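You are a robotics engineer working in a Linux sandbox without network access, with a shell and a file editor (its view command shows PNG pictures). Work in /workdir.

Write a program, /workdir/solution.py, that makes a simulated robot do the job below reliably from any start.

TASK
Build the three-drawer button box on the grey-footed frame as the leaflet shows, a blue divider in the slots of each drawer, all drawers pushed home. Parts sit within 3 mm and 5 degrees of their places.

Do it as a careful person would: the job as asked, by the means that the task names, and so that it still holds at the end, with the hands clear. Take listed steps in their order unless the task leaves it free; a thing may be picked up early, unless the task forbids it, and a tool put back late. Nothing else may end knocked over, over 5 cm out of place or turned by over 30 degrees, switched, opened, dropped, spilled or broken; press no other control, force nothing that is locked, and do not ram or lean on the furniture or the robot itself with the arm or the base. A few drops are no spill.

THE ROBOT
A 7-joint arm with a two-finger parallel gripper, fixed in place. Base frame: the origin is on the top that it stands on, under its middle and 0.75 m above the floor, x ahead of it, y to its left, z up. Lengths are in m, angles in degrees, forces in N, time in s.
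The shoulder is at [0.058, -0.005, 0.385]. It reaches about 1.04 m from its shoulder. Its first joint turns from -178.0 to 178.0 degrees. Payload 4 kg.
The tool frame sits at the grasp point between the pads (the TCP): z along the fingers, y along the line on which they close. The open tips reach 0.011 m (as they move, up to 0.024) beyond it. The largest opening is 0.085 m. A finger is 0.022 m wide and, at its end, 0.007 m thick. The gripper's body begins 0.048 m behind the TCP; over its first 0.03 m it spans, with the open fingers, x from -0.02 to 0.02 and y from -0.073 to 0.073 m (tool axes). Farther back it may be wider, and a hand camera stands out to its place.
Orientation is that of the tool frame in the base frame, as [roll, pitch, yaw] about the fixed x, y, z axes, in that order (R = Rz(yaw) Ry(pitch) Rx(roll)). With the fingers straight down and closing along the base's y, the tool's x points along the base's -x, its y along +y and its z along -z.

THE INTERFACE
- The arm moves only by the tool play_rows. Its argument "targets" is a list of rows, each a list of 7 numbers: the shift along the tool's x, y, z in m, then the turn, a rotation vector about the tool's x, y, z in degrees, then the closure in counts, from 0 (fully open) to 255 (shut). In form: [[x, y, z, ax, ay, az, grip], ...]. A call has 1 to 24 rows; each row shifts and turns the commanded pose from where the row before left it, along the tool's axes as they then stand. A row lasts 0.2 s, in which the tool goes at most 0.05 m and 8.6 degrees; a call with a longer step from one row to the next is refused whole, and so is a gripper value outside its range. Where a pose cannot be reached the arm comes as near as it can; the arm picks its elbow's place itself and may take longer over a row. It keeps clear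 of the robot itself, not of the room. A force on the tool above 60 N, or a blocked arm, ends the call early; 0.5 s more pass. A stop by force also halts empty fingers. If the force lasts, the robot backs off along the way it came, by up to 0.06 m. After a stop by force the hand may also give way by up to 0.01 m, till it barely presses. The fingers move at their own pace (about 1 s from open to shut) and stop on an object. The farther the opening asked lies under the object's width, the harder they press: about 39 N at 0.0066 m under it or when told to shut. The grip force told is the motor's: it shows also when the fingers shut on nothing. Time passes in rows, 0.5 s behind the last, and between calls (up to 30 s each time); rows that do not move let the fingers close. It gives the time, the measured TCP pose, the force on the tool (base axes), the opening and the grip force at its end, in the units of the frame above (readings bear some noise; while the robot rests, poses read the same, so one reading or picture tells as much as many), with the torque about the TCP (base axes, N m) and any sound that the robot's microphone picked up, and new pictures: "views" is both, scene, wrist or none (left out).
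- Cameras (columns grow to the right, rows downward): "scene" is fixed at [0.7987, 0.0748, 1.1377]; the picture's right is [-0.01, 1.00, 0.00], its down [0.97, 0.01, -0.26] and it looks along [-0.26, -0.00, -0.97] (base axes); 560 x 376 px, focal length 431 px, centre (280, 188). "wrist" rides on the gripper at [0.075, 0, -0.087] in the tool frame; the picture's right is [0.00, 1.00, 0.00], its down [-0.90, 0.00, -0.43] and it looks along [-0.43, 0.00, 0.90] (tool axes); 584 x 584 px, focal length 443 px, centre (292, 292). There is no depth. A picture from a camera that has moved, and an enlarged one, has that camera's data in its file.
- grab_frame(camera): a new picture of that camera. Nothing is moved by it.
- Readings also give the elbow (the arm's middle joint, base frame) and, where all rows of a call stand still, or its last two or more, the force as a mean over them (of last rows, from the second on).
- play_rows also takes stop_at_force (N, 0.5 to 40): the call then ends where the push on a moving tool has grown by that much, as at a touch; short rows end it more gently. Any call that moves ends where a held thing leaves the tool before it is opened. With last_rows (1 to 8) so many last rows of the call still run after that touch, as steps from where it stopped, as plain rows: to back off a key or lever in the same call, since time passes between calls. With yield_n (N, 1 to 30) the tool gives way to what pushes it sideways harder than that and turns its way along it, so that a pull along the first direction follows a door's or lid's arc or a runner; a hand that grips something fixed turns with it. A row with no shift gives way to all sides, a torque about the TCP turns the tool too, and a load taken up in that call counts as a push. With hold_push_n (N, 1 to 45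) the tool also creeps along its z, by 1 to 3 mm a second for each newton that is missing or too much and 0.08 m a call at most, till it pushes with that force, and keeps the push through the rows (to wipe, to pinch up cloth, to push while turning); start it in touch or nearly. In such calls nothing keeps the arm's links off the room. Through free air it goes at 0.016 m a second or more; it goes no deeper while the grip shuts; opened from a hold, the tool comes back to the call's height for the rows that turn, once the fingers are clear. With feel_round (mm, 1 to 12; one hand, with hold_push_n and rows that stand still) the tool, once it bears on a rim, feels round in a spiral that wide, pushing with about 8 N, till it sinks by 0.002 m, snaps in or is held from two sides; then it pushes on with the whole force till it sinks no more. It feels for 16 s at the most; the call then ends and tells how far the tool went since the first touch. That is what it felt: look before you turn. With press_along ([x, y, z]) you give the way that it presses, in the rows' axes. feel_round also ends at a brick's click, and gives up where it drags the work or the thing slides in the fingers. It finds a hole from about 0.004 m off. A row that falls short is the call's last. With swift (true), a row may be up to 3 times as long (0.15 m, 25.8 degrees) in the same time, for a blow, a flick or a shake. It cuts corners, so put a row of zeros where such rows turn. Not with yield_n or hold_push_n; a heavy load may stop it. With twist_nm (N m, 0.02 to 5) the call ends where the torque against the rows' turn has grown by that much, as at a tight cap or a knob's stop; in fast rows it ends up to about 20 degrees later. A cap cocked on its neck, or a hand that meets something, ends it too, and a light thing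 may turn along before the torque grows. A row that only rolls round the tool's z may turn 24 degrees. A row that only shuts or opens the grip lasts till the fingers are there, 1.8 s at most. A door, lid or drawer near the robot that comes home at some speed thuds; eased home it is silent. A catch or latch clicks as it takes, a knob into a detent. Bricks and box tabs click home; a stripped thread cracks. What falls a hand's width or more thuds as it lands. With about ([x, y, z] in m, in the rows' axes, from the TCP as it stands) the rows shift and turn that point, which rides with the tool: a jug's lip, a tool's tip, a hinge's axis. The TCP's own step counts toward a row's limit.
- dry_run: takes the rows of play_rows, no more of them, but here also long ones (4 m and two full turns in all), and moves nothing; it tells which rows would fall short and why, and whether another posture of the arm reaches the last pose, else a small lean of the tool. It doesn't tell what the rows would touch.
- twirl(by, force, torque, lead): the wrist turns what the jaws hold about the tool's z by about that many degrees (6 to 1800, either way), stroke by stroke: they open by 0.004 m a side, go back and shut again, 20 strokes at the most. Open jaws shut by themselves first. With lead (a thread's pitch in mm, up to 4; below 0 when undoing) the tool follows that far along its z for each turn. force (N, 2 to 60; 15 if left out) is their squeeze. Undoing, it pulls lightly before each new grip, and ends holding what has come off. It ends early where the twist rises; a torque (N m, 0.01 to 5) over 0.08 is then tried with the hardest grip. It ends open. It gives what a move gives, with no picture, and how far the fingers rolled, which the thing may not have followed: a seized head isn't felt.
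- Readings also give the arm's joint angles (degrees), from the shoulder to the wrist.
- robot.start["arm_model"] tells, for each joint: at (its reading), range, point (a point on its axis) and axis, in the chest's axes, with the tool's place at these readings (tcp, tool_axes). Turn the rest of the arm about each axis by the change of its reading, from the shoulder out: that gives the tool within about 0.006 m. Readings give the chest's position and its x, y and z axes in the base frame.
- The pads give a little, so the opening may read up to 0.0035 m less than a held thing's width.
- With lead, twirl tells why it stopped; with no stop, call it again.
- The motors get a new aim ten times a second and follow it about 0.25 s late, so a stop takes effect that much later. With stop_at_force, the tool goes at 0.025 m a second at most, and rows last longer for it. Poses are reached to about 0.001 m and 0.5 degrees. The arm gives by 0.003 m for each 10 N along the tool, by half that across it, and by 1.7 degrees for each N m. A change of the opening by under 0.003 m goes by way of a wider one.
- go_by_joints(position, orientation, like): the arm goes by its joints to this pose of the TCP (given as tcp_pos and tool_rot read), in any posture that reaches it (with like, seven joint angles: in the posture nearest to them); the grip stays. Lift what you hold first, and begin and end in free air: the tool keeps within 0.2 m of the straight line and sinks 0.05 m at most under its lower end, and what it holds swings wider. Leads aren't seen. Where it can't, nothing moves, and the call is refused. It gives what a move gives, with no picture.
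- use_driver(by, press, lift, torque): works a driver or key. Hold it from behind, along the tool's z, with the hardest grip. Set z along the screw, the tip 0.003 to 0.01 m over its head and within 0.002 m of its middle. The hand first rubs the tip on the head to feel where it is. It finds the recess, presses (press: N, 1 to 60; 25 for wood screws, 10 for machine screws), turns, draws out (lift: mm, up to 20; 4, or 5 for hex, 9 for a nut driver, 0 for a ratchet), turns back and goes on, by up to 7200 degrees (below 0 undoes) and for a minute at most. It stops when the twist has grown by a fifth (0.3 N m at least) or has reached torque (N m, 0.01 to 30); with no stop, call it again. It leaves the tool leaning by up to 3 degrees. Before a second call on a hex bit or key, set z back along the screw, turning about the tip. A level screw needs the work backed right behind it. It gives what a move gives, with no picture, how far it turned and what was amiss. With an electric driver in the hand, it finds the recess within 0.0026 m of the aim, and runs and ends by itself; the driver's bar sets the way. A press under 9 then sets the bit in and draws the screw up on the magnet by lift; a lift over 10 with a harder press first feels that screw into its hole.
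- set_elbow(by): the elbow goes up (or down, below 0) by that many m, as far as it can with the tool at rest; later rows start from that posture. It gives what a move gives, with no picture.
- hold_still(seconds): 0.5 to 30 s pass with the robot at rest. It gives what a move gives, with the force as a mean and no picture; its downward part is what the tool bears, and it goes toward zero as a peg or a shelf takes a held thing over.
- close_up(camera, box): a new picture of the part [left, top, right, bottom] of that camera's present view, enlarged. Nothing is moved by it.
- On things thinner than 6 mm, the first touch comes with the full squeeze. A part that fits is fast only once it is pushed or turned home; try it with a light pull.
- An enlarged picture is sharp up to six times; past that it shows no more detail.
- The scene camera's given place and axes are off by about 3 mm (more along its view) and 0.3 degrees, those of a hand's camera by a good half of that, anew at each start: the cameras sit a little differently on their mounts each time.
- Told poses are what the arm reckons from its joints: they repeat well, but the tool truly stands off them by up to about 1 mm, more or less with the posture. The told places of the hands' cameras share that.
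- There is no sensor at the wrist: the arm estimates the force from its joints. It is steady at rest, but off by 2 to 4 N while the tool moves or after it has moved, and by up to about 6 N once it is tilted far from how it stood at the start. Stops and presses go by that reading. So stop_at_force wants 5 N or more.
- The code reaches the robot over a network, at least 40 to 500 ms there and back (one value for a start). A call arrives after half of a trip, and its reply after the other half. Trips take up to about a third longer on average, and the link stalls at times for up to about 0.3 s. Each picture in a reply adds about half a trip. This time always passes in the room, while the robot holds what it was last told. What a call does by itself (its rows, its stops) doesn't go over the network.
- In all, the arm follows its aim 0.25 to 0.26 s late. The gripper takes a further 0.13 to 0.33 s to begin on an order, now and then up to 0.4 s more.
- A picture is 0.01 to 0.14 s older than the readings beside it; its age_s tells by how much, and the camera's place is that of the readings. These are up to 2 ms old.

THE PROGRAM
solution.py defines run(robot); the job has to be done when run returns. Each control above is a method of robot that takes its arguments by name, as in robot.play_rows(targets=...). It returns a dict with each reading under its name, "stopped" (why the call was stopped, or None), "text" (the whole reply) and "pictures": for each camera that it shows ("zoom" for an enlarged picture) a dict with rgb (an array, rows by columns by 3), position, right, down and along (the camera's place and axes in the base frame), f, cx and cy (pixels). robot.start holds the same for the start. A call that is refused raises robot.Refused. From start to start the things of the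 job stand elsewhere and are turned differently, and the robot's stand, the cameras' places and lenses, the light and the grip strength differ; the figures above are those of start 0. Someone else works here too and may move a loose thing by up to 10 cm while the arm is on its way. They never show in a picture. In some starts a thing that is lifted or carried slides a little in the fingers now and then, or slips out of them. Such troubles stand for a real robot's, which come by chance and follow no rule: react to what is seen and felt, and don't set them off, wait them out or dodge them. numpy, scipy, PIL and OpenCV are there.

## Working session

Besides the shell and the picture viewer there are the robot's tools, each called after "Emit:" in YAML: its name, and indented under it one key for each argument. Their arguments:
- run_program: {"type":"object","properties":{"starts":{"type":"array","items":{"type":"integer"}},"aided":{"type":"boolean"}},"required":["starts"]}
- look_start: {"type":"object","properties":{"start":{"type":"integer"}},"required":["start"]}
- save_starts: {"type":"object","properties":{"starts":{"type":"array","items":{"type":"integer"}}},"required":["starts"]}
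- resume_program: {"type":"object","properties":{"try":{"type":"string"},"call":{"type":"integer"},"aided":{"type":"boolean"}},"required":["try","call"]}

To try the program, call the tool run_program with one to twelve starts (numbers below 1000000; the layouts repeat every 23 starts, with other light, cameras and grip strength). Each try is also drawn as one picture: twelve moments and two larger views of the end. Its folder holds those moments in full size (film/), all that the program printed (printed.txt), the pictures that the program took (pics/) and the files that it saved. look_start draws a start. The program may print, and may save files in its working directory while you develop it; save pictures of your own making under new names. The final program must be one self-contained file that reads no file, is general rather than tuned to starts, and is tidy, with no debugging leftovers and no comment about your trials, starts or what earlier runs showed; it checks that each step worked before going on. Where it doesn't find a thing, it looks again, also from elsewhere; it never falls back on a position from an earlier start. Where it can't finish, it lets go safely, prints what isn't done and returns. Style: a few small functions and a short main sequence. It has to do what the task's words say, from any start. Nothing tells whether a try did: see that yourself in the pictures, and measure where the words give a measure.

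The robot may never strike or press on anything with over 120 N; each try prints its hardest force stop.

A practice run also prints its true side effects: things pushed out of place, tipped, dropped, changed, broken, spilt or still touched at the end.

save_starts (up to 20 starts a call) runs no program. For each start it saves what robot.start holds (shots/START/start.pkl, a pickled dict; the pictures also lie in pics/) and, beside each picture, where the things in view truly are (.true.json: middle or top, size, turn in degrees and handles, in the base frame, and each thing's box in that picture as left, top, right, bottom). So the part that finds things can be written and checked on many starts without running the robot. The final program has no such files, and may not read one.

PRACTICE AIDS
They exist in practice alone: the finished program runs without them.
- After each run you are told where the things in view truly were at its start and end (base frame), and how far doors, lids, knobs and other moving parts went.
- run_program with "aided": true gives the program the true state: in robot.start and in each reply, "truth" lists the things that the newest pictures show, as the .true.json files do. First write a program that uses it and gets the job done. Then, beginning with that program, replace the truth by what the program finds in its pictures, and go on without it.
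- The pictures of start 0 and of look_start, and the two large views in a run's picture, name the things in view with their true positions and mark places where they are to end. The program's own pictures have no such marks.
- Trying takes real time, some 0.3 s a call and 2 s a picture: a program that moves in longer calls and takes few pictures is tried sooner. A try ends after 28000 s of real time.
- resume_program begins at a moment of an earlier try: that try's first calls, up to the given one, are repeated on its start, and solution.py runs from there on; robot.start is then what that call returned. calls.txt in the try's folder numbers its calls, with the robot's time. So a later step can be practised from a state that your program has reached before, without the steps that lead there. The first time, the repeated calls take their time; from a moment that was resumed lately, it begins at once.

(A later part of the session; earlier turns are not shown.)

```bash
cd /workdir && cat src/a_geo.py src/b_vision.py
```

```text
"""Builds the three-drawer button box. Lengths are in mm, angles in degrees, poses are 4x4 matrices."""
import collections
import copy
import functools
import itertools

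import cv2
import numpy as np
from numpy.linalg import inv, norm
from scipy.optimize import least_squares
from scipy.spatial.transform import Rotation


class Trouble(Exception):
    """A step did not go as planned."""


class Lost(Trouble):
    """A thing is not where it was last seen."""


# ---------------------------------------------------------------- geometry

def pose(position=(0, 0, 0), turn=(0, 0, 0)):
    """The pose with that position and rotation vector."""
    matrix = np.eye(4)
    matrix[:3, :3] = Rotation.from_rotvec(np.array(turn, float), degrees=True).as_matrix()
    matrix[:3, 3] = position
    return matrix


def spin(yaw):
    return pose(turn=(0, 0, yaw))


def moved(matrix, shift):
    result = matrix.copy()
    result[:3, 3] += shift
    return result


def raised(matrix, height):
    return moved(matrix, (0, 0, height))


def apply(matrix, points):
    return np.asarray(points) @ matrix[:3, :3].T + matrix[:3, 3]


def offset(start, end):
    """Shift and rotation vector from one pose to another, in the axes of the first."""
    step = inv(start) @ end
    return np.r_[step[:3, 3], Rotation.from_matrix(step[:3, :3]).as_rotvec(degrees=True)]


def heading(vector):
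    return np.degrees(np.arctan2(vector[1], vector[0]))


def wrap(angle):
    return (angle + 180) % 360 - 180


def block(x, y, z, mirror=''):
    """Boxes as [low corner, high corner]: the given one and its mirror images along the named axes."""
    signs = itertools.product(*[(1, -1) if axis in mirror else (1,) for axis in 'xyz'])
    return [np.sort(np.array([x, y, z], float).T * sign, axis=0) for sign in signs]


def carcass(height):
    return (block((56, 70), (46, 60), (0, height), 'xy') + block((56, 60), (-46, 46), (0, height), 'x')
            + block((-56, 56), (57, 60), (0, height)) + block((-56, 56), (-60, 57), (0, 4)))


# Each shape has its origin in the middle of its underside and its front toward -y.
SHAPES = {
    'frame': carcass(50),
    'base': carcass(50) + block((-74, 74), (-60, 64), (-8, 0)),
    'tray': carcass(26) + block((-56, 56), (-60, -57), (4, 26)),
    'drawer': (block((52, 55), (-58, 58), (0, 43), 'x') + block((-52, 52), (55, 58), (0, 43), 'y')
               + block((-52, 52), (-55, 55), (0, 3)) + block((1.9, 4.7), (49, 55), (3, 31), 'xy')
               + block((-22, 22), (-73, -58), (28.5, 31.5)) + block((-22, 22), (-76, -73), (17, 31.5))),
    'divider': block((-1.5, 1.5), (-54.3, 54.3), (3, 38)) + block((-1.5, 1.5), (-51.3, 51.3), (0, 3)),
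    'rack': block((-55, 55), (-40, 40), (0, 18)),
    'leaflet': block((-210, 210), (0, 1), (0, 305)),
    'stand': block((-95, 125), (-130, 227), (0, 105)) + block((-105, -5), (122, 222), (0, 1200)),
}
PEGS = block((60, 66), (50, 56), (50, 58), 'xy')

# The leaflet's steps, and each part's place in the frame or drawer that takes it.
STEPS = ['drawer', 'divider', 'frame', 'drawer', 'divider', 'frame', 'drawer', 'divider', 'tray']
SEATS = {'drawer': (0, -1, 4), 'divider': (0, 0, 3), 'frame': (0, 0, 50), 'tray': (0, 0, 50)}

# SHAPES[n] is the box as a whole after n steps.
SHAPES[0] = SHAPES['base']
for done, part_kind in enumerate(STEPS):
    place = np.array(SEATS[part_kind]) + (0, 0, done // 3 * 50) + np.array(SEATS['drawer']) * (part_kind == 'divider')
    SHAPES[done + 1] = SHAPES[done] + [box + place for box in SHAPES[part_kind]]


@functools.cache
def edge_points(kind):
    """Points on the edges of a shape, and the direction of the edge at each."""
    boxes, spacing = np.array(SHAPES[kind]), {'divider': 2, 'leaflet': 8}.get(kind, 4)
    points, axes = [], []
    for corners, axis in itertools.product(boxes, range(3)):
        length = corners[1, axis] - corners[0, axis]
        count = int(length // spacing) or int(length > 2.5)
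        for u, v, k in itertools.product((0, 1), (0, 1), range(count)):
            points.append(corners[0] + np.roll([(k + 0.5) / count, u, v], axis) * (corners[1] - corners[0]))
            axes.append(axis)
    points, axes, unit = np.array(points), np.array(axes), np.eye(3)
    filled = 0
    for u, v in itertools.product((0.1, -0.1), repeat=2):
        probe = (points + u * unit[(axes + 1) % 3] + v * unit[(axes + 2) % 3])[:, None]
        filled = filled + ((probe > boxes[:, 0]) & (probe < boxes[:, 1])).all(2).any(1)
    return points[filled % 2 == 1], unit[axes[filled % 2 == 1]]


class Thing:
    """A union of boxes at a pose."""

    def __init__(self, kind, where, boxes=None):
        self.kind, self.pose = kind, where
        self.boxes = np.array(SHAPES[kind] + PEGS * (kind in ('frame', 'base')) if boxes is None else boxes)

    def at(self, where):
        return Thing(self.kind, where, self.boxes)

    def grown(self, margin):
        return Thing(self.kind, self.pose, self.boxes + np.array([[-1], [1]]) * margin)

    @property
    def middle(self):
        return apply(self.pose, (self.boxes.min((0, 1)) + self.boxes.max((0, 1))) / 2)

    def error(self, where):
        """How far its worst corner is from where it would be at that pose."""
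        corners = self.boxes.reshape(-1, 3)
        return norm(apply(self.pose, corners) - apply(where, corners), axis=1).max()

    def hides(self, points, eye):
        """Which of the points it hides from the eye."""
        local = inv(self.pose)
        start = apply(local, points)[:, None]
        ray = apply(local, eye) - start + 1e-9
        low, high = (self.boxes[:, 0] + 0.1 - start) / ray, (self.boxes[:, 1] - 0.1 - start) / ray
        enter, leave = np.minimum(low, high).max(2), np.maximum(low, high).min(2)
        return ((enter < leave) & (leave > 0) & (leave < 1)).any(1)

    def gap(self, others):
        """Least clearance to the other things, by separating axes; below 0 where they overlap."""
        least, mine = np.inf, self.pose[:3, :3].T
        for other in others:
            theirs = other.pose[:3, :3].T
            axes = np.vstack([mine, theirs, np.cross(mine[:, None], theirs).reshape(9, 3)])
            size = norm(axes, axis=1, keepdims=True)
            axes = (axes / (size + 1e-9))[size[:, 0] > 0.02]
            (a, span_a), (b, span_b) = self.shadows(axes), other.shadows(axes)
            least = min(least, (abs(a[:, None] - b) - span_a[:, None] - span_b).max(2).min())
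        return least

    def shadows(self, axes):
        """Middle and half length of each box along each of the axes."""
        low, high = self.boxes[:, 0], self.boxes[:, 1]
        return apply(self.pose, (low + high) / 2) @ axes.T, (high - low) / 2 @ abs(axes @ self.pose[:3, :3]).T


# ---------------------------------------------------------------- fitting shapes to pictures

RESTING = np.array([50, 50, 2, 0.3, 0.3, 50])       # how far a fit may stray from its guess, per axis
SLIDING = np.array([5, 1e-3, 5, 1e-3, 5, 1e-3])     # the same for a part that slides between the pads,
FIRM = np.array([1e-3, 5, 1e-3, 1, 1e-3, 0.5])      # and for one that doesn't, in the tool's axes
GOOD = 0.65                                         # share of a thing's edge points that a sound fit matches


def sample(image, pixels):
    return cv2.remap(image, pixels.astype(np.float32), None, cv2.INTER_LINEAR)


class Camera:
    """A camera at a pose, with the things known to be in its way."""

    def __init__(self, picture, where, blockers=()):
        self.eye, self.to_camera, self.blockers = where[:3, 3], inv(where), list(blockers)
        self.focal, self.centre = picture['f'], np.array([picture['cx'], picture['cy']]) - 0.5
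        self.size = np.array(picture['rgb'].shape[1::-1])

    def project(self, points):
        local = apply(self.to_camera, points)
        return local[..., :2] / np.maximum(local[..., 2:], 1) * self.focal + self.centre

    def scale(self, point):
        """Pixels per mm at that point."""
        return self.focal / norm(point - self.eye)

    def sight(self, thing, pivot, others=(), stride=1):
        """The thing's visible edge points: pixels, normals, and pixel motion per mm and degree about the pivot."""
        points, directions = (part[::stride] for part in edge_points(thing.kind))
        points, directions = apply(thing.pose, points), directions @ thing.pose[:3, :3].T
        pixels = self.project(points)
        seen = ((pixels > 4) & (pixels < self.size - 5)).all(1)
        for blocker in (thing, *self.blockers, *others):
            seen[seen] = ~blocker.hides(points[seen], self.eye)
        points, pixels = points[seen], pixels[seen]
        along = self.project(points + 0.1 * directions[seen]) - pixels
        normals = along[:, ::-1] * [-1, 1] / (norm(along, axis=1, keepdims=True) + 1e-9)
        axes = pivot[:3, :3].T
        moves = [*axes, *(np.radians(np.cross(axis, points - pivot[:3, 3])) for axis in axes)]
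        return pixels, normals, np.stack([(self.project(points + 0.01 * m) - pixels) / 0.01 for m in moves], 2)


class View(Camera):
    """A camera with its picture, held as brightness and yellowness."""

    def __init__(self, picture, where, blockers=()):
        super().__init__(picture, where, blockers)
        red, green, blue = cv2.split(cv2.GaussianBlur(np.log(picture['rgb'].astype(np.float32) + 12), (0, 0), 0.7))
        self.image, self.fields = np.dstack([(red + green + blue) / 3, (red + green) / 2 - blue]), {}

    def edge_field(self, blur):
        """Edge direction at each pixel as a doubled-angle vector, spread over about so many pixels."""
        level = max(0, round(2 * np.log2(blur / 0.7)))
        if level not in self.fields:
            dx, dy = (cv2.Sobel(self.image, -1, *order) / 8 for order in ((1, 0), (0, 1)))
            field = np.dstack([(dx * dx - dy * dy).sum(2), (2 * dx * dy).sum(2)])
            field /= norm(field, axis=2, keepdims=True) + 0.025 ** 2
            field = cv2.GaussianBlur(field, (0, 0), 0.7 * 2 ** (level / 2))
            self.fields[level] = field / (norm(field, axis=2, keepdims=True) + 0.7 * 2 ** (-level / 3))
        return self.fields[level]

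    def nearest_edges(self, pixels, normals, reach):
        """Distance along each normal to the nearest clear edge in the picture, and its contrast."""
        steps = np.arange(-reach - 1.5, reach + 1.51, 0.5)
        line = pixels[:, None] + steps[:, None] * normals[:, None]
        profile = sum(sample(self.image, line + k * normals[:, None, ::-1] * [-1, 1]) for k in (-1.5, 0, 1.5)) / 3
        slope = norm(profile[:, 2:] - profile[:, :-2], axis=2)
        before, here, after, steps = slope[:, :-2], slope[:, 1:-1], slope[:, 2:], steps[2:-2]
        merit = ((here > before) & (here >= after)) * np.minimum(here, 0.06) * np.exp(-1.4 * (steps / reach) ** 2)
        best = np.arange(len(pixels)), merit.argmax(1)
        fine = 0.25 * (before - after)[best] / np.minimum((before - 2 * here + after)[best], -1e-9)
        return steps[best[1]] + np.clip(fine, -0.5, 0.5), here[best] * (merit[best] > 0)


def shifted(thing, pivot, motion):
    return thing.at(pivot @ pose(motion[:3], motion[3:]) @ inv(pivot) @ thing.pose)


def strides(thing, step):
    """Shifts and turns that move the thing's edges by about that step."""
    return step * np.repeat([1, 120 / np.ptp(thing.boxes, (0, 1)).max()], 3)


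def scan(view, thing, pivot, reach, step, others=()):
    """Tries a grid of motions about the pivot; gives the best score and its match."""
    pixels, normals, motion = view.sight(thing, pivot, others, 3 if step > 3 else 1)
    if len(pixels) < 8:
        return 0, thing
    counts = np.round(reach / strides(thing, step) + 0.3).astype(int)
    grid = np.array(list(itertools.product(*[np.arange(-n, n + 1) for n in counts]))) * strides(thing, step)
    tried = pixels + (grid @ motion.reshape(-1, 6).T).reshape(len(grid), -1, 2)
    wanted = np.c_[normals[:, 0] ** 2 - normals[:, 1] ** 2, 2 * normals[:, 0] * normals[:, 1]]
    field = view.edge_field(0.6 * step * view.scale(thing.middle))
    scores = sample(field, tried).reshape(len(grid), -1) @ wanted.ravel() / (len(pixels) + 8)
    return scores.max(), shifted(thing, pivot, grid[scores.argmax()])


def polish(view, thing, pivot, slack, others=()):
    """Fits all six axes to the nearest edges; the result tells its share and surplus of matched edge points,
    among those that the free axes can move."""
    total, tolerance = np.zeros(6), max(1, 0.4 * view.scale(thing.middle))
    for reach in np.array([4, 3, 3, 2.5, 2.5, 2, 2, 2]) * tolerance:
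        fitted = shifted(thing, pivot, total)
        pixels, normals, motion = view.sight(fitted, pivot, others)
        rate = np.einsum('ni,nij->nj', normals, motion)
        telling = norm(rate * slack, axis=1) > 2
        if telling.sum() < 25:
            fitted.share, fitted.surplus, fitted.count = 0, -np.inf, 0
            return fitted
        miss, contrast = view.nearest_edges(pixels, normals, reach)
        weight = np.clip(contrast / 0.04 - 0.25, 0, 1) / (1 + (3 * miss / reach) ** 2) ** 2
        total += np.linalg.solve(rate.T * weight @ rate + np.diag(slack ** -2),
                                 rate.T @ (weight * miss) - total / slack ** 2)
    contrast = (contrast * (abs(miss) < tolerance))[telling]
    fitted.share, fitted.surplus = np.mean(contrast > 0.015), np.sum(np.clip(contrast / 0.05, 0, 1) - 0.45)
    fitted.count = len(contrast)
    return fitted


def locate(view, thing, reach, others=(), slack=RESTING, pivot=None):
    """Coarse-to-fine fit of a thing that is within that reach (three shifts, three turns) of its pose."""
    reach, step = np.array(reach, float), max(reach) / 4
    pivot = pose(thing.middle) if pivot is None else pivot
    finest = max(0.5, 1.2 / view.scale(thing.middle))
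    while step > 1.2 * finest:
        thing = scan(view, thing, pivot, reach, step, others)[1]
        reach, step = np.minimum(reach, strides(thing, 1.5 * step)), step / 2.5
    return polish(view, scan(view, thing, pivot, reach, finest, others)[1], pivot, slack, others)


def identify(view, spot, rests, others=(), reach=30):
    """The best fit near a spot on the table among things at rest, each tried at every yaw."""
    fits, step = [], min(reach / 7, 6)
    for thing in rests:
        turned = [thing.at(pose((*spot[:2], 0), (0, 0, yaw)) @ thing.pose) for yaw in range(0, 360, 15)]
        found = [scan(view, t, pose(t.middle), (reach, reach, 0, 0, 0, 6), step, others) for t in turned]
        found.sort(key=lambda pair: -pair[0])
        fits += [locate(view, t, strides(t, 2 * step) * [1, 1, 0, 0, 0, 1], others) for _, t in found[:4]]
    return max(fits, key=lambda t: t.surplus)
```

```bash
cd /workdir && cat src/c_survey.py src/d_arm.py
```

```text
# ---------------------------------------------------------------- finding things on the table

CELL = 8
GRID = np.stack(np.meshgrid(np.arange(-500, 1200, CELL), np.arange(-900, 1100, CELL), [0.0]), -1)[:, :, 0]
LEANING = pose((0, -76, 0), (-30, 0, 0))                    # the leaflet, about its middle


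def colour_levels(view):
    """The yellowness of grey things, and that above which a pixel is wood."""
    yellow = view.image[..., 1]
    level = cv2.threshold(np.clip(128 + 128 * yellow, 0, 255).astype(np.uint8), 0, 1, cv2.THRESH_OTSU)[0] / 128 - 1
    return np.median(yellow[yellow <= level + 0.01]), level


def materials(view):
    """Per pixel: how much it looks like wood, like something grey, like something blue, and like an edge."""
    yellow, (grey, level) = view.image[..., 1], colour_levels(view)
    maps = np.dstack([yellow >= level, yellow < level, np.clip(grey - yellow - 0.1, 0, 0.3), norm(view.edge_field(1), axis=2)])
    return cv2.GaussianBlur(maps.astype(np.float32), (0, 0), 0.4 * CELL * view.scale(view.eye * [1, 1, 0]))


def table_maps(view, height):
    """The materials as they lie on a level plane at that height."""
    return cv2.split(sample(materials(view), view.project(GRID + [0, 0, height])))


def around(cells, inner, outer):
    """Mean of a map over a ring about each cell."""
    steps = np.arange(-(outer // CELL), outer // CELL + 1) * CELL
    radius = np.hypot(steps, steps[:, None])
    kernel = ((radius >= inner) & (radius <= outer)).astype(np.float32)
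    return abs(cv2.filter2D(cells, -1, kernel / kernel.sum(), borderType=cv2.BORDER_CONSTANT))


def peaks(score, least, count):
    top = (score >= cv2.dilate(score, np.ones((13, 13)))) & (score > least)
    return list(GRID[top][np.argsort(-score[top])[:count]])


def box_spots(view, height=25):
    wood, grey, _, edges = table_maps(view, height)
    return peaks(around(grey, 0, 56) ** 3 * around(wood, 80, 112) * around(edges, 40, 72) ** 0.5, 0.04, 12)


def divider_spots(view):
    wood, _, blue, _ = table_maps(view, 25)
    return peaks(around(blue, 0, 56) * around(wood, 0, 96), 0.0005, 4)


def find_leaflet(view):
    """The leaning sheet: print within its outline and wood along its foot and sides."""
    _, grey, _, edges = table_maps(view, 130)
    spots = peaks(around(grey * edges, 0, 136) * around(grey, 0, 136) ** 2, 0, 3)
    cells = np.vstack([GRID[::2, ::2][norm(GRID[::2, ::2] - spot, axis=2) < 200] for spot in spots])[:, None]
    wood, grey, _, edges = cv2.split(materials(view))
    printed = cv2.GaussianBlur(grey * edges, (0, 0), 20 * view.scale(spots[0]))
    inside = [(x, 0, z) for x in np.linspace(-195, 195, 9) for z in np.linspace(15, 290, 7)]
    outside = [(x, 0, -15) for x in range(-200, 201, 40)] + [(x, 0, z) for x in (-225, 225) for z in range(15, 200, 40)]
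    best = []
    for yaw in range(0, 360, 5):
        rest = spin(yaw) @ LEANING
        ray = view.eye - cells[:, 0]
        facing = np.clip(-ray @ rest[:3, 1] / norm(ray, axis=1), 0, 1)
        score = facing * (sample(printed - 0.1 * grey - wood, view.project(cells + apply(rest, inside))).sum(1)
                          + sample(0.5 * wood - printed, view.project(cells + apply(rest, outside))).sum(1))
        best.append((score.max(), pose(cells[score.argmax(), 0]) @ rest))
    return locate(view, Thing('leaflet', max(best, key=lambda pair: pair[0])[1]), (24, 24, 0, 0, 0, 6))


def has_foot(view, frame):
    """Whether there is grey foot, not wood, beside the walls of a frame."""
    rim = apply(frame.pose, [(x, y, 0.2) for x in (-67, 67) for y in range(-36, 37, 8)])
    yellow = sample(view.image, view.project(rim)[None])[0, ~frame.hides(rim, view.eye), 1]
    return 2 * np.sum(yellow < np.mean(colour_levels(view))) > len(yellow)


def blue_only(view, grey, known):
    """The view with all edges blurred away but those of blue things that aren't known yet."""
    blue = np.float32(view.image[..., 1] < grey - 0.2)
    for thing in known:
        corners = [c for box in thing.grown(2).boxes for c in itertools.product(*box.T)]
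        cv2.fillConvexPoly(blue, cv2.convexHull(view.project(apply(thing.pose, corners)).astype(np.int32)), 0)
    keep = cv2.GaussianBlur(cv2.dilate(blue, np.ones((13, 13))), (0, 0), 3)
    smooth, result = cv2.GaussianBlur(view.image, (0, 0), 12), copy.copy(view)
    result.image, result.fields = smooth + keep[..., None] * (view.image - smooth), {}
    return result


# ---------------------------------------------------------------- measuring the part in the hand

def strip_marks(view, tool):
    """A held divider shows edge-on as a blue strip. Gives the rows of its ends and of its crease, NaN where unseen."""
    columns = np.arange(-24, 25) + int(view.centre[0])
    weight = np.clip(colour_levels(view)[0] - view.image[:, columns, 1] - 0.13, 0, 0.1)
    rows, line = np.arange(len(weight)), weight @ columns / (weight.sum(1) + 1e-9)
    slope = np.gradient(sample(view.image, np.c_[line, rows][None])[0], axis=0)
    slope = norm(slope - cv2.blur(slope, (1, 15)), axis=1)
    front, back = view.project(apply(tool, [(11, 0, 20), (-11, 0, -12)]))[:, 1].astype(int)
    bare = rows[weight.sum(1) < 0.1]
    top, bottom = bare[bare < front].max(initial=-1), bare[bare > back].min(initial=len(rows))
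    inner = rows[top + 9:front - 30]
    crease = inner[slope[inner].argmax()] if slope[inner].max(initial=0) > 0.02 else np.nan
    return np.array([top + 0.5 if 0 <= top < front - 1 else np.nan,
                     bottom - 0.5 if back + 1 < bottom < len(rows) else np.nan, crease])


def slid_divider(view, held, tool, others):
    """The least slide in the fingers that accounts for the divider's marks."""
    corners, marks = np.array(list(itertools.product((0,), (54.3, -54.3), (38, 3)))), strip_marks(view, tool)
    if any(thing.hides(apply(held.pose, corners[1::2]), view.eye).any() for thing in others):
        corners[1::2], marks[2] = corners[::2], np.nan

    def slid(slide):
        return shifted(held, tool, (slide[0], 0, slide[1], 0, slide[2], 0))

    def misfit(slide):
        rows = view.project(apply(slid(slide).pose, corners))[:, 1]
        return np.r_[np.nan_to_num([rows.min(), rows.max(), rows[::2].min()] - marks), slide / 8]

    return slid(least_squares(misfit, np.zeros(3)).x)


def slid_box(view, held, tool, others):
    fits = [polish(view, held, tool, SLIDING, others)]
    fits += [locate(view, shifted(held, tool, (0, 0, sunk, 0, turn, 0)), (6, 0, 6, 0, 3, 0), others, SLIDING, tool)
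             for sunk in (0, 10) for turn in range(-30, 31, 6) if fits[0].share < 0.85]
    return max(fits, key=lambda fit: fit.surplus - fit.error(held.pose) / 5)


def in_hand(view, held, tool, others):
    """Where the held part is; a change too small to be told from noise doesn't count as a slide."""
    firm = locate(view, held, (0, 4, 0, 0, 0, 0), others, FIRM, tool)
    slid = (slid_divider if held.kind == 'divider' else slid_box)(view, firm, tool, others)
    return polish(view, slid, tool, FIRM, others) if slid.error(firm.pose) > 1.3 else firm

# ---------------------------------------------------------------- the arm

SHOULDER = np.array([58, -5, 385.0])
UPPER_ARM, FOREARM, WRIST = 420.8, 314.4, 309.5
MOUNT = pose((75, 0, -87), (0, -25.49, 0)) @ spin(90)       # the wrist camera in the tool frame
AJAR, SHUT = 200, 255                                       # closures; ajar is 18 mm
STILL = np.zeros(6)


def pointing(position, direction, lean=0):
    """Fingers down, the camera side facing that direction, and the fingertips leaning toward it."""
    return pose(position, (0, 0, direction)) @ pose(turn=(180, 0, 0)) @ pose(turn=(0, lean, 0))


def hand(tool, width=18, inner=None):
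    """The gripper, its camera and the wrist at that tool pose and opening."""
    half = width / 2
    inner = half if inner is None else inner
    return Thing('hand', tool, block((-11, 11), (inner, half + 15), (-16, 24), 'y')
                 + block((-20, 20), (inner, half + 34), (-38, -16), 'y')
                 + block((-20, 20), (inner, max(64, half + 34)), (-56, -38), 'y') + block((-20, 20), (-64, 64), (-95, -56))
                 + block((-56, 40), (-45, 45), (-360, -90)) + block((40, 102), (-45, 45), (-170, -90))
                 + block((40, 102), (-22, 22), (-90, -78)))


def wrist_of(tool):
    """From the shoulder to the middle of the wrist."""
    return apply(tool, (0, 0, -WRIST)) - SHOULDER


def facing_of(tool):
    return heading(tool[:3, 1]) + 90


def posture(tool):
    """Roughly the joint angles that reach a tool pose with the elbow up."""
    wrist = wrist_of(tool)
    span, bearing = np.clip(norm(wrist), 200, 730), heading(wrist)
    elbow = np.arccos((span ** 2 - UPPER_ARM ** 2 - FOREARM ** 2) / (2 * UPPER_ARM * FOREARM))
    shoulder = np.arccos(wrist[2] / norm(wrist)) - np.arcsin(FOREARM * np.sin(elbow) / span)
    fingers = (spin(-bearing) @ tool)[:3, 2]
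    bend = wrap(np.degrees(np.arctan2(fingers[0], fingers[2]) - shoulder - elbow))
    return np.array([bearing, np.degrees(shoulder), 0, np.degrees(elbow), 0, bend, wrap(facing_of(tool) - bearing)])


def strain(tool):
    """How near a tool pose is to the arm's limits; infinite where it is beyond them."""
    span, joints, lean = norm(wrist_of(tool)), posture(tool), np.degrees(np.arccos(min(1, -tool[2, 2])))
    room = np.array([(span - 262) / 60, (724 - span) / 50, (105 - abs(joints[5])) / 20,
                     (158 - lean / 2 - abs(joints[6])) / 35])
    return np.inf if room.min() < 0 else 2 * (np.clip(1 - room, 0, 1) ** 2).sum()


def within_reach(tool):
    """The tool pose, moved toward or away from the shoulder as far as the arm needs."""
    wrist = wrist_of(tool)
    radius = np.sqrt(max(np.clip(norm(wrist), 262, 724) ** 2 - wrist[2] ** 2, 0))
    return moved(tool, (*(wrist[:2] * (radius / norm(wrist[:2]) - 1)), 0))


def route(start, end):
    """Tool poses along a straight line, turning the way round that the last joint allows."""
    first, last = posture(start), posture(end)
    turn = last[6] - first[6] + wrap(last[0] - first[0])
    tilt = offset(spin(turn) @ start, end)[3:]
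    shift = end[:3, 3] - start[:3, 3]
    count = int(max(norm(shift) / 36, np.hypot(turn, norm(tilt)) / 7.5)) + 1
    return [pose(start[:3, 3] + s * shift, (0, 0, s * turn)) @ moved(start, -start[:3, 3]) @ pose(turn=s * tilt)
            for s in np.arange(count + 1) / count]


class Arm:
    """The robot's controls, with its newest readings."""

    def __init__(self, robot):
        self.robot, self.closure, self.lens = robot, 0, robot.start['pictures']['wrist']
        self.note(robot.start)

    def note(self, reply):
        self.tool = pose(1000 * np.array(reply['tcp_pos']))
        self.tool[:3, :3] = Rotation.from_euler('xyz', reply['tool_rot'], degrees=True).as_matrix()
        self.width, self.joints = 1000 * reply['gripper_width'], np.array(reply['joint angles'])
        return reply

    def play(self, rows, **options):
        """Runs rows of shift and turn; gives the last reply, whose 'stopped' tells of an early end."""
        for first in range(0, len(rows), 24):
            targets = [[*map(float, row / [1000, 1000, 1000, 1, 1, 1]), self.closure] for row in rows[first:first + 24]]
            reply = self.note(self.robot.play_rows(targets=targets, **options))
            if reply['stopped']:
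                break
        return reply

    def rows(self, poses, step):
        """Rows through the poses; a pose given twice makes a pause."""
        rows = []
        for start, end in zip([self.tool, *poses], poses):
            way = offset(start, end)
            count = int(max(norm(way[:3]) / step, norm(way[3:]) / min(8, step))) + 1
            stops = [start @ pose(way[:3] * k / count, way[3:] * k / count) for k in range(count + 1)]
            rows += [offset(a, b) for a, b in zip(stops, stops[1:])]
        return rows

    def follow(self, *poses, step=45):
        stopped = self.play(self.rows(poses, step) + [STILL])['stopped']
        if stopped:
            raise Trouble(stopped)

    def settle(self, goal):
        """Takes out what is left of the way to a near goal."""
        for _ in range(3):
            if abs(offset(self.tool, goal) / [2, 2, 3, 1, 1, 1]).max() > 0.12:
                self.follow(goal, goal)

    def ease(self, *poses, step=2.5, force=8):
        """Moves gently through the poses and stops at a touch; gives how far short it ended."""
        self.play(self.rows(poses, step) + [STILL], stop_at_force=force)
        return norm(offset(self.tool, poses[-1])[:3])

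    def grip(self, closure):
        self.closure = closure
        self.play([STILL])

    def swing(self, goal):
        """Goes by the joints, high in free air, and ends with the elbow up and the wrist unwound."""
        try:
            self.note(self.robot.go_by_joints(
                position=(goal[:3, 3] / 1000).tolist(), like=posture(goal).tolist(),
                orientation=Rotation.from_matrix(goal[:3, :3]).as_euler('xyz', degrees=True).tolist()))
        except self.robot.Refused:
            self.follow(*map(within_reach, route(self.tool, goal)))

    def view(self, camera, box=None):
        """A new picture, or an enlarged part of one."""
        if box is None:
            picture = self.play([STILL], views=camera)['pictures'][camera]
        else:
            picture = self.robot.close_up(camera=camera, box=box)['pictures']['zoom']
        where = self.tool @ MOUNT
        if camera == 'scene':
            where = pose(1000 * np.asarray(picture['position']))
            axes = np.array([picture['right'], picture['down'], picture['along']])
            where[:3, :3] = Rotation.from_matrix(axes.T).as_matrix()
        return View(picture, where, [hand(self.tool, self.width)])
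```

```bash
cd /workdir && cat src/e_plan.py src/f_job.py dev/debug.py dev/build.sh
```

```text
# ---------------------------------------------------------------- planning

# Walls to pinch: the middle of the top edge, the direction, shifts along it, and depths of the fingertips.
FRAME_WALLS = [((58, 0, 50), 90, (0, 15), (34, 22)), ((-58, 0, 50), 90, (0, 15), (34, 22)), ((0, 58.5, 50), 0, (0, 22), (34, 22))]
WALLS = {
    'frame': FRAME_WALLS,
    'base': FRAME_WALLS,
    'tray': [((x, y, 26), 90 * (y == 0), (0, 20), (18,)) for x, y in ((58, 0), (-58, 0), (0, 58.5), (0, -58.5))],
    'drawer': [((0, -56.5, 43), 0, (37, 34), (23, 17)), ((0, 56.5, 43), 0, (24,), (23,)),
               ((53.5, 0, 43), 90, (0, 25), (23,)), ((-53.5, 0, 43), 90, (0, 25), (23,))],
    'divider': [((0, 0, 38), 90, (0, 20, 32), (21, 14, 9))],
}
Grasp = collections.namedtuple('Grasp', 'cost opened closed')   # the tool in the part's frame, before and after
Target = collections.namedtuple('Target', 'host seat pull')     # a drawer goes in `pull` short of its seat
Plan = collections.namedtuple('Plan', 'cost part grasp target', defaults=(np.inf, None, None, None))


@functools.cache
def grasps(kind):
    """Ways to pinch a wall of a part. For more reach the hand may lean along the wall, or across it,
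    which tips the part up as the fingers close."""
    found, part = [], Thing(kind, pose())
    for top, along, shifts, depths in WALLS[kind]:
        for shift, depth, turn, lean in itertools.product(sorted({*shifts, *np.negative(shifts)}), depths, (0, 180),
                                                          (0, 15, -15, 30, -30, 45, -45)):
            pinch = pose(top, (0, 0, along)) @ pose((shift, 0, -depth / 2), (0, 0, turn))
            tool = pointing((0, 0, -depth / 2), 0, lean)
            tool = moved(tool, (-14 * tool[0, 2], 0, 11 * abs(tool[2, 0]) - 24 * tool[2, 2]))
            if hand(pinch @ tool, inner=2.5).grown((2, 0, 2)).gap([part]) < 0.2:
                continue
            for roll in (0, 10, -10, 20, -20, 28, -28):
                opened = pinch @ pose(turn=(roll, 0, 0)) @ tool
                tips_up = (opened @ inv(pinch @ tool))[2, 3] > 0 or kind == 'divider'
                if not roll or tips_up and hand(opened).gap([part]) > 1.5:
                    cost = abs(lean) / 15 + abs(abs(shift) - shifts[0]) / 20 + (depths[0] - depth) / 4 + abs(roll) * 0.6
                    found.append(Grasp(cost, opened, pinch @ tool))
    return sorted(found, key=lambda grasp: grasp.cost)


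def effort(tool, things):
    """How awkward it is to come down to a tool pose among those things; infinite where it can't be done."""
    cost = strain(tool) + strain(raised(tool, 60))
    if cost == np.inf:
        return cost
    gap = min(hand(raised(tool, height)).gap(things) for height in (0, 60, 130))
    return cost + 10 / gap if gap > 2 else np.inf


def goal_of(target):
    return target.seat if target.host is None else target.host.pose @ target.seat


def entry_of(target):
    return goal_of(target) @ pose((0, -target.pull, 0))


def placing_effort(job, part, tool, target):
    """Effort of putting a part on a target, with the tool at that pose in the part's frame."""
    if part.at(entry_of(target)).gap(job.things(part, *job.stack * (target.host is not None))) < 3:
        return np.inf
    ends = [entry_of(target), goal_of(target)] if target.pull else [goal_of(target)]
    return max(effort(end @ tool, job.things(part)) for end in ends) + (30 - target.pull) / 10 * (target.pull > 0)


def targets_for(job, kind):
    """The ways in which a part of that kind can go onto the box."""
    host = [t for t in job.stack if t.kind in (('drawer',) if kind == 'divider' else ('base', 'frame'))][-1]
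    turns = (0, 180) if kind in ('divider', 'tray') else (0,)
    pulls = (30, 15, 4) if kind == 'drawer' else (0,)
    return [Target(host, pose(SEATS[kind], (0, 0, turn)), pull) for turn in turns for pull in pulls]


def best_transfer(job, parts, targets):
    """The cheapest plan that takes one of the parts from where it lies to one of the targets."""
    best = Plan()
    for part in parts:
        for grasp in grasps(part.kind):
            if grasp.cost > best.cost:
                break
            picking = grasp.cost + effort(part.pose @ grasp.opened, job.things(part))
            for target in targets if picking < best.cost else ():
                cost = picking + placing_effort(job, part, grasp.closed, target)
                if cost < best.cost:
                    best = Plan(cost, part, grasp, target)
    return best


def direct_plan(job, kind):
    return best_transfer(job, [t for t in job.loose if t.kind == kind], targets_for(job, kind))


def free_places(job, part):
    """Level poses on bare table, the handiest first."""
    awkward = abs(norm((GRID - SHOULDER)[..., :2], axis=2) - 480) + norm(GRID - job.stack[0].middle, axis=2) / 3
    spots = peaks((around(job.wood, 0, 96) > 0.95) / np.float32(100 + awkward), 0, 4)
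    places = [pose(spot - (0, 0, part.boxes[..., 2].min()), (0, 0, yaw)) for spot in spots for yaw in range(0, 360, 45)]
    return [place for place in places if part.at(place).gap(job.things(part, job.fixed['table'])) > 20]


def detour_plan(job, kind):
    """A plan that sets down the part itself, a neighbour or the bare base elsewhere, so that the step can be done."""
    def cost_with(part, where):
        here, part.pose = part.pose, where
        cost, part.pose = direct_plan(job, kind).cost, here
        return cost

    movable = sorted((t for t in job.loose if t.kind != 'divider'), key=lambda t: norm(t.middle - job.stack[0].middle))
    in_the_way = [t for t in movable if cost_with(t, raised(t.pose, 2000)) < np.inf]
    for part in in_the_way + [t for t in movable if t.kind == kind] + job.stack * (job.done == 0):
        plans = []
        for place in free_places(job, part):
            plan = best_transfer(job, [part], [Target(None, place, 0)])
            if plan.cost < np.inf:
                plans.append(plan._replace(cost=plan.cost + cost_with(part, place)))
            if sum(p.cost < np.inf for p in plans) == 6:
                break
        best = min(plans, key=lambda p: p.cost, default=Plan())
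        if best.cost < np.inf:
            return best
    return Plan()


def clear_height(job, path):
    """The path, lifted where the hand or its load would otherwise pass close to something."""
    things, margin = job.things(job.held), 12 if job.held is None else 20
    for floor in range(int(min(p[2, 3] for p in path)), 520, 12):
        lifted = [within_reach(raised(p, max(0, floor - p[2, 3]))) for p in path]
        if all(job.gap_at(p, things) > margin for p in lifted):
            return lifted
    raise Trouble('no free way')


def viewpoint(job, thing, tool):
    """A pose a little above the tool pose, and turned like it, that gives a good view of the thing."""
    def cost(where):
        camera = Camera(job.arm.lens, where @ MOUNT, job.carried_at(where))
        _, normals, motion = camera.sight(thing, pose(thing.middle), job.things(thing, job.held), 2)
        rate = np.einsum('ni,nij->nj', normals, motion)
        spread = np.sqrt(np.trace(inv(rate.T @ rate + np.diag(RESTING ** -2))))
        return 3 * spread + 60 / (len(rate) + 1) + norm(where[:3, 3] - tool[:3, 3]) / 150

    level = spin(facing_of(tool))
    spots = [within_reach(moved(tool, apply(level, shift))) for shift in
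             itertools.product((-90, -45, 0, 45), (-100, -50, 0, 50, 100), (35, 65, 100, 150))]
    things = job.things(job.held)
    free = [s for s in spots if min(job.gap_at(s, things), job.gap_at(s, [thing.grown((60, 60, 0))])) > 15]
    return min(free, key=cost, default=within_reach(raised(tool, 200)))


# ---------------------------------------------------------------- looking

class Job:
    """What is known of the table: fixed things, loose parts, the box so far, and the part in the hand."""

    def __init__(self, robot):
        self.arm, self.loose, self.stack = Arm(robot), [], []
        self.fixed = {'stand': Thing('stand', pose()),
                      'table': Thing('table', pose(), block((-2000, 2000), (-2000, 2000), (-50, -6)))}
        self.held = self.grip = self.origin = self.wood = None
        self.box_seen = False

    @property
    def done(self):
        return max(0, len(self.stack) - 1)

    def things(self, *without):
        return [t for t in [*self.fixed.values(), *self.loose, *self.stack] if t not in without]

    def carried_at(self, tool):
        return [hand(tool)] + ([] if self.held is None else [self.held.at(tool @ self.grip)])

    def gap_at(self, tool, things):
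        return min(carried.gap(things) for carried in self.carried_at(tool))

    def missing(self):
        needed = collections.Counter(STEPS[self.done:] + [self.done] * (not self.box_seen))
        return needed - collections.Counter(t.kind for t in [*self.loose, self.held] if t)

    def move(self, thing, where):
        """Takes a thing's new pose; a part of the box takes the whole box along."""
        motion = where @ inv(thing.pose)
        for member in self.stack if thing in self.stack else [thing]:
            member.pose = motion @ member.pose

    def add(self, thing):
        if thing.kind == self.done:
            self.stack, self.box_seen = self.stack or [Thing('base', thing.pose)], True
            self.move(self.stack[0], thing.pose)
        else:
            self.loose.append(thing)

    def forget(self, thing):
        if thing in self.stack:
            self.box_seen = False
        self.loose = [t for t in self.loose if t is not thing]


def close_up(job, camera, view, spot):
    half = int(min(125 * view.scale(spot), view.size.min() / 2 - 1))
    u, v = np.clip(view.project(spot), half, view.size - half - 1).astype(int).tolist()
    close = job.arm.view(camera, [u - half, v - half, u + half, v + half])
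    close.blockers = view.blockers
    return close


def levelled(thing, height):
    return thing.at(pose((*thing.pose[:2, 3], height), (0, 0, heading(thing.pose[:3, 0]))))


def search_boxes(job, camera, view):
    """Identifies what stands at each likely spot, until no box part is missing."""
    frame, tray, drawer = (Thing(kind, pose()) for kind in ('frame', 'tray', 'drawer'))
    box = Thing(job.done, pose((0, 0, 8)))
    spots = box_spots(view)
    if job.done and not job.box_seen:
        spots = [job.stack[0].middle] + box_spots(view, job.stack[-1].middle[2] * 0.7) + spots
    for spot in spots:
        known = job.loose + job.stack * job.box_seen
        if set(job.missing()) - {'divider'} and all(norm((t.middle - spot)[:2]) > 60 for t in known):
            close = close_up(job, camera, view, spot + (0, 0, 25))
            found = identify(close, spot, [frame, tray, drawer, box], known, reach=36)
            if found.kind in ('frame', 0):
                found = identify(close, found.middle, [box if has_foot(close, found) else frame], known, reach=12)
            if found.share > GOOD and found.kind in job.missing():
                job.add(levelled(found, 8 * (found.kind == job.done)))


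def search_dividers(job, camera, view):
    """Picks the dividers out of each blue spot; three of them tell where their rack is."""
    for spot in divider_spots(view):
        if 'divider' not in job.missing():
            return
        close = close_up(job, camera, view, spot + (0, 0, 25))
        while 'divider' in job.missing():
            known = [t for t in job.loose + job.stack if t.kind == 'divider']
            found = identify(blue_only(close, colour_levels(view)[0], known), spot, [Thing('divider', pose((0, 0, 6)))],
                             job.loose + job.stack, reach=66)
            if found.share < 0.5 or found.surplus < 10:
                break
            job.add(levelled(found, 6))
            if len(known) == 2 and not job.done:
                job.fixed['rack'] = Thing('rack', pose(np.mean([t.pose[:3, 3] for t in known + [found]], 0) * (1, 1, 0),
                                                       (0, 0, heading(found.pose[:3, 0]))))


def park(job, turn, lean):
    """Draws the arm in toward its stand, clear of the scene camera's view, with the wrist camera looking out."""
    arm = job.arm
    bearing = np.clip(heading(1000 * np.array(arm.robot.start['pictures']['scene']['position']) - SHOULDER) + turn, -100, 70)
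    goal = pointing(apply(spin(bearing), (360, 0, 450)) + SHOULDER * (1, 1, 0), bearing, lean)
    if arm.tool[2, 3] < 360:
        arm.follow(within_reach(raised(arm.tool, 360 - arm.tool[2, 3])))
    arm.swing(goal)


def survey(job):
    """Looks for everything that is missing, with both cameras and from one place after another."""
    for place in [None] * bool(job.stack) + [(0, 25), (-50, 35), (50, 35), (0, 55), (0, 0)]:
        if place:
            park(job, *place)
        else:
            travel(job, within_reach(raised(job.arm.tool, 140)))
        for camera in ('scene', 'wrist') if place else ('wrist', 'scene'):
            view = job.arm.view(camera)
            view.blockers = job.carried_at(job.arm.tool)
            if camera == 'scene' and place:
                job.wood = table_maps(view, 0)[0]
                leaflet = find_leaflet(view)
                if leaflet.share > GOOD:
                    job.fixed['leaflet'] = leaflet.grown(8)
            search_boxes(job, camera, view)
            search_dividers(job, camera, view)
            if not job.missing() and 'leaflet' in job.fixed:
                return


def look(job):
    """A wrist view, with the held part measured anew in it, since it may slide in the fingers."""
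    view, tool = job.arm.view('wrist'), job.arm.tool
    if job.held is not None:
        if job.arm.width < 1:
            raise Trouble('the hand is empty')
        fit = in_hand(view, job.held.at(tool @ job.grip), tool, job.things())
        if fit.share < 0.45:
            raise Trouble(f'the {fit.kind} cannot be made out in the hand')
        job.held.pose, job.grip = fit.pose, inv(tool) @ fit.pose
        view.blockers.append(fit.grown(1))
    return view


def refresh(job, view, things, reach):
    """Measures anew those of the things that the view shows well."""
    for thing in things:
        fit = locate(view, thing, (reach, reach, 0, 0, 0, 2), job.things(thing))
        if fit.share > GOOD and fit.surplus > 25:
            thing.pose = fit.pose


def sight(job, thing, tool):
    """Goes to look at a thing with the hand turned as at that tool pose, and measures it."""
    travel(job, viewpoint(job, thing, tool))
    view = look(job)
    fit = locate(view, thing, (16, 16, 0, 0, 0, 7), job.things(thing))
    if fit.share < GOOD:
        job.forget(thing)
        raise Lost(f'the {thing.kind} is not where it was')
    job.move(thing, fit.pose)
    refresh(job, view, [t for t in job.loose if t is not thing and t.kind != 'divider'], 10)
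    return view


# ---------------------------------------------------------------- handling

def travel(job, goal, down=True):
    """Goes up, across just clear of everything, and down to the goal, or else stays above it."""
    path = clear_height(job, route(job.arm.tool, goal))
    job.arm.follow(path[0], *path, path[-1], *[goal, goal] * down, step=45)


def fetch(job, part, grasp):
    """Pinches a part and lifts it off."""
    arm = job.arm
    arm.grip(AJAR)
    if abs(arm.joints[2]) > 50 or abs(arm.joints[4]) > 90:
        arm.follow(within_reach(raised(arm.tool, 360 - arm.tool[2, 3])))
        above = part.pose @ grasp.opened
        arm.swing(within_reach(raised(above, 360 - above[2, 3])))
    sight(job, part, raised(part.pose @ grasp.opened, 20))
    travel(job, part.pose @ grasp.opened, down=False)
    if arm.ease(part.pose @ grasp.opened, step=5) > 3:
        raise Trouble(f'the fingers met something on the way to the {part.kind}')
    miss = offset(part.pose @ grasp.opened, arm.tool) * (1, 0, 1, 0, 1, 0)
    arm.grip(SHUT)
    if not 1.5 < arm.width < 5.5 + norm(offset(grasp.opened, grasp.closed)[3:]) / 3:
        raise Trouble(f'the fingers did not close on the wall of the {part.kind}')
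    job.forget(part)
    job.held, job.grip, job.origin = part, inv(grasp.closed @ pose(miss[:3], miss[3:])), part.pose
    arm.follow(raised(arm.tool, 20), step=8)


def let_go(job):
    part, job.held = job.held, None
    part.pose = job.arm.tool @ job.grip
    job.arm.grip(AJAR)
    if part not in job.stack:
        job.loose.append(part)


def set_down(job, place):
    """Puts the held part on the table."""
    travel(job, raised(place, 25) @ inv(job.grip))
    look(job)
    job.arm.ease(raised(place, -1) @ inv(job.grip))
    let_go(job)


def way_in(kind, target):
    """Offsets from the seat, in the axes of the host, through which a part goes home."""
    if kind == 'drawer':
        return [pose((0, -target.pull, 50)), pose((0, -target.pull, 1)), pose((0, 0.3, 1)), pose((0, 0.3, -1))]
    if kind == 'divider':                       # back end first, against the back wall
        return [pose((0, -3, 46), (-5, 0, 0)), pose((0, -3, 37), (-5, 0, 0)), pose((0, 0.7, 37), (-5, 0, 0)),
                pose((0, 1, 32)), pose((0, 0.7, -1))]
    return [pose((0, 0, 13)), pose((0, 0, -1))]


def insert(job, target, dither):
    """Lowers the held part into its seat, sliding a drawer home, and checks that it sits there."""
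    arm, part, way = job.arm, job.held, way_in(job.held.kind, target)

    def tool_at(step):
        return target.host.pose @ pose(dither) @ step @ target.seat @ inv(job.grip)

    sight(job, target.host, raised(tool_at(way[0]), -10))
    travel(job, raised(tool_at(way[0]), 4))
    refresh(job, look(job), [target.host], 3)
    arm.settle(tool_at(way[0]))
    arm.ease(*map(tool_at, way[1:]))
    look(job)
    if part.error(goal_of(target)) > 2.5:
        raise Trouble(f'the {part.kind} did not go home')


def check(job, part, target):
    """Looks at the part that was let go, and counts it to the box if it sits in its place."""
    view = sight(job, part, job.arm.tool)
    if part.kind in ('drawer', 'divider'):
        refresh(job, view, [target.host], 4)
    if part.error(goal_of(target)) > 2.5:
        raise Trouble(f'the {part.kind} is not in its place')
    job.forget(part)
    job.stack.append(part)


def install(job, kind, attempt):
    """One step of the leaflet."""
    if job.held is None:
        plan = direct_plan(job, kind)
        if plan.part is None:
            survey(job)
            plan = detour_plan(job, kind)
            if plan.part is not None:
                fetch(job, plan.part, plan.grasp)
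                set_down(job, plan.target.seat)
                plan = direct_plan(job, kind)
        if plan.part is None:
            raise Trouble(f'no way to take a {kind} to the box')
        fetch(job, plan.part, plan.grasp)
    part = job.held
    target = min(targets_for(job, kind), key=lambda t: placing_effort(job, part, inv(job.grip), t))
    insert(job, target, ((0, 0, 0.7, -0.7, 0)[attempt], 0, 0))
    let_go(job)
    check(job, part, target)


def recover(job):
    """Gets the hand free and finds again whatever is missing."""
    arm = job.arm
    if job.held is not None and arm.width < 1:
        job.held = None
    if job.held is None:
        arm.grip(AJAR)
    arm.follow(clear_height(job, [arm.tool])[0], step=10)
    if job.missing():
        survey(job)


def run(robot):
    job = Job(robot)
    survey(job)
    for kind in STEPS:
        for attempt in range(5):
            try:
                install(job, kind, attempt)
                break
            except Trouble as trouble:
                print(f'{kind}: {trouble}')
                recover(job)
        else:
            print('Not done:', ', '.join(STEPS[job.done:]))
            return
    job.arm.follow(within_reach(raised(job.arm.tool, 100)))


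# ================= DEBUG LAYER (development builds only) =================
import pickle as _pk, time as _tm, sys as _sy
np.set_printoptions(suppress=True, precision=1, linewidth=200)
_S = {'n': 0, 'clock': 0, 'calls': 0, 't0': _tm.time(), 'log': [], 'job': None}
def _p(*a): print(f"[{_S['clock']:6.1f} c{_S['calls']}]", *a)
def _ps(T):
    return f"{T[:3,3]} yaw {heading(T[:3,0]):.2f} tilt {np.degrees(T[2,0]):.2f},{np.degrees(T[2,1]):.2f}"
class _Proxy:
    def __init__(s, r): s._r = r; s.start = r.start; s.Refused = r.Refused
    def __getattr__(s, name):
        f = getattr(s._r, name)
        def g(**kw):
            _S['calls'] += 1
            try: r = f(**kw)
            except s.Refused as e:
                _p('REFUSED', name, str(e)[:200]); _S['log'].append((name, kw, e.args)); raise
            _S['log'].append((name, kw, r)); _S['clock'] = r.get('clock', _S['clock']); _S['last'] = r
            if r.get('stopped'): _p('   STOP', r['stopped'][:60], r.get('force'), r.get('tcp_pos'), r.get('joint angles'))
            extra = [l for l in r['text'].split('\n') if any(w in l.lower() for w in ('sound', 'heard', 'thud', 'click', 'short'))]
            if extra: _p('   TEXT', extra)
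            return r
        return g
_view0 = Arm.view
def _view(self, camera, box=None):
    v = _view0(self, camera, box); r = _S['last']['pictures']
    _S['n'] += 1; v.n = _S['n']; v.canvas = cv2.resize((r['zoom'] if box else r[camera])['rgb'][..., ::-1], None, fx=1.5, fy=1.5, interpolation=cv2.INTER_CUBIC)
    if not _S.get('quiet'): cv2.imwrite(f'v{v.n:03d}.jpg', v.canvas)
    return v
Arm.view = _view
def _draw(view, t, others):
    px, nm, _ = view.sight(t, pose(), others)
    if len(px) and not _S.get('quiet'):
        miss, c = view.nearest_edges(px, nm, 2)
        for p, ok in zip(px, (abs(miss) < 1) & (c > 0.015)):
            cv2.circle(view.canvas, tuple(np.round((p * 1.5 + .25) * 4).astype(int)), 4, (0, 255, 0) if ok else (0, 0, 255), -1, cv2.LINE_AA, 2)
        cv2.imwrite(f'v{view.n:03d}.jpg', view.canvas)
    return len(px)
_locate0, _identify0 = locate, identify
def locate(view, thing, reach, others=(), slack=RESTING, pivot=None):
    t = _locate0(view, thing, reach, others, slack, pivot)
    who = _sy._getframe(1).f_code.co_name
    if who not in ('identify', 'slid_box', 'in_hand', '<listcomp>') and (t.share > 0 or who != 'refresh'):
        n = _draw(view, t, others) if who != 'refresh' or t.share > GOOD else t.count
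        if who != 'refresh' or n > 60 and (thing in _S['job'].stack or norm(offset(thing.pose, t.pose)[:3]) > 7 and t.share > GOOD):
            d = offset(thing.pose, t.pose) if pivot is None else offset(pivot, t.pose @ inv(thing.pose) @ pivot)
            _p(f'   v{view.n} {who} {t.kind} share {t.share:.2f} n {n:.0f} d {d[:3]} {np.round(d[3:],2).tolist()}', _ps(t.pose) if who != 'look' else '')
    return t
def identify(view, spot, rests, others=(), reach=30):
    t = _identify0(view, spot, rests, others, reach); n = _draw(view, t, others)
    _p(f'   v{view.n} identify {t.kind} share {t.share:.2f} n {n}', _ps(t.pose)); return t
_in_hand0 = in_hand
def in_hand(view, held, tool, others):
    t = _in_hand0(view, held, tool, others); n = _draw(view, t, others); d = offset(tool, t.pose @ inv(held.pose) @ tool)
    _p(f'   v{view.n} in_hand {t.kind} share {t.share:.2f} n {n} d {d[:3]} {np.round(d[3:],2).tolist()}', 'SLID' if abs(d[[0,2,4]]).max() > .2 else '', strip_marks(view, tool) if t.kind == 'divider' else ''); return t
_ease0 = Arm.ease
def _ease(self, *a, **k):
    goal = a[-1]; d0 = offset(self.tool, goal); r = _ease0(self, *a, **k)
    d = offset(self.tool, goal); _p(f"   ease {norm(d0[:3]):.0f} left {goal[:3,3]-self.tool[:3,3]} {d[3:]} F {_S['last']['force']}"); return r
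Arm.ease = _ease
def _trace(name, show):
    f = globals()[name]
    def g(job, *a, **k):
        _S['job'] = job; _p(name, show(job, *a, **k)); return f(job, *a, **k)
    globals()[name] = g
_trace('fetch', lambda j, p, g: f"{p.kind} {p.pose[:2,3]} at {g.closed[:3,3]} lean {np.degrees(np.arcsin(g.closed[2,0])):.0f} roll {norm(offset(g.opened,g.closed)[3:]):.0f} joints {j.arm.joints}")
_trace('insert', lambda j, t, d: f"{j.held.kind} pull {t.pull} dither {d} w {j.arm.width:.1f} joints {j.arm.joints}")
_trace('let_go', lambda j: f"joints {j.arm.joints} ideal {posture(j.arm.tool)}")
_trace('survey', lambda j: dict(j.missing()))
_trace('park', lambda j, *a: a)
_trace('set_down', lambda j, p: _ps(p))
_err0 = Thing.error
def _err(self, where):
    e = _err0(self, where); d = offset(where, self.pose); who = _sy._getframe(1).f_code.co_name
    if who not in ('<lambda>', 'in_hand'): _p(f'   {who} error {self.kind} {e:.1f} {d[:3]} {d[3:]}')
    return e
Thing.error = _err
_run0 = run
def run(robot):
    try: _run0(_Proxy(robot))
    finally:
        _p('END real', round(_tm.time() - _S['t0']), 'done', _S['job'].done if _S['job'] else None)
        if not _S.get('quiet'): _pk.dump((robot.start, _S['log']), open('log.pkl', 'wb'))
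#!/bin/bash
cd /workdir; cat src/*.py > solution.py; [ "$1" = final ] || cat dev/debug.py $1 >> solution.py; python3 -c "import solution" && wc -l solution.py; rm -rf __pycache__
```

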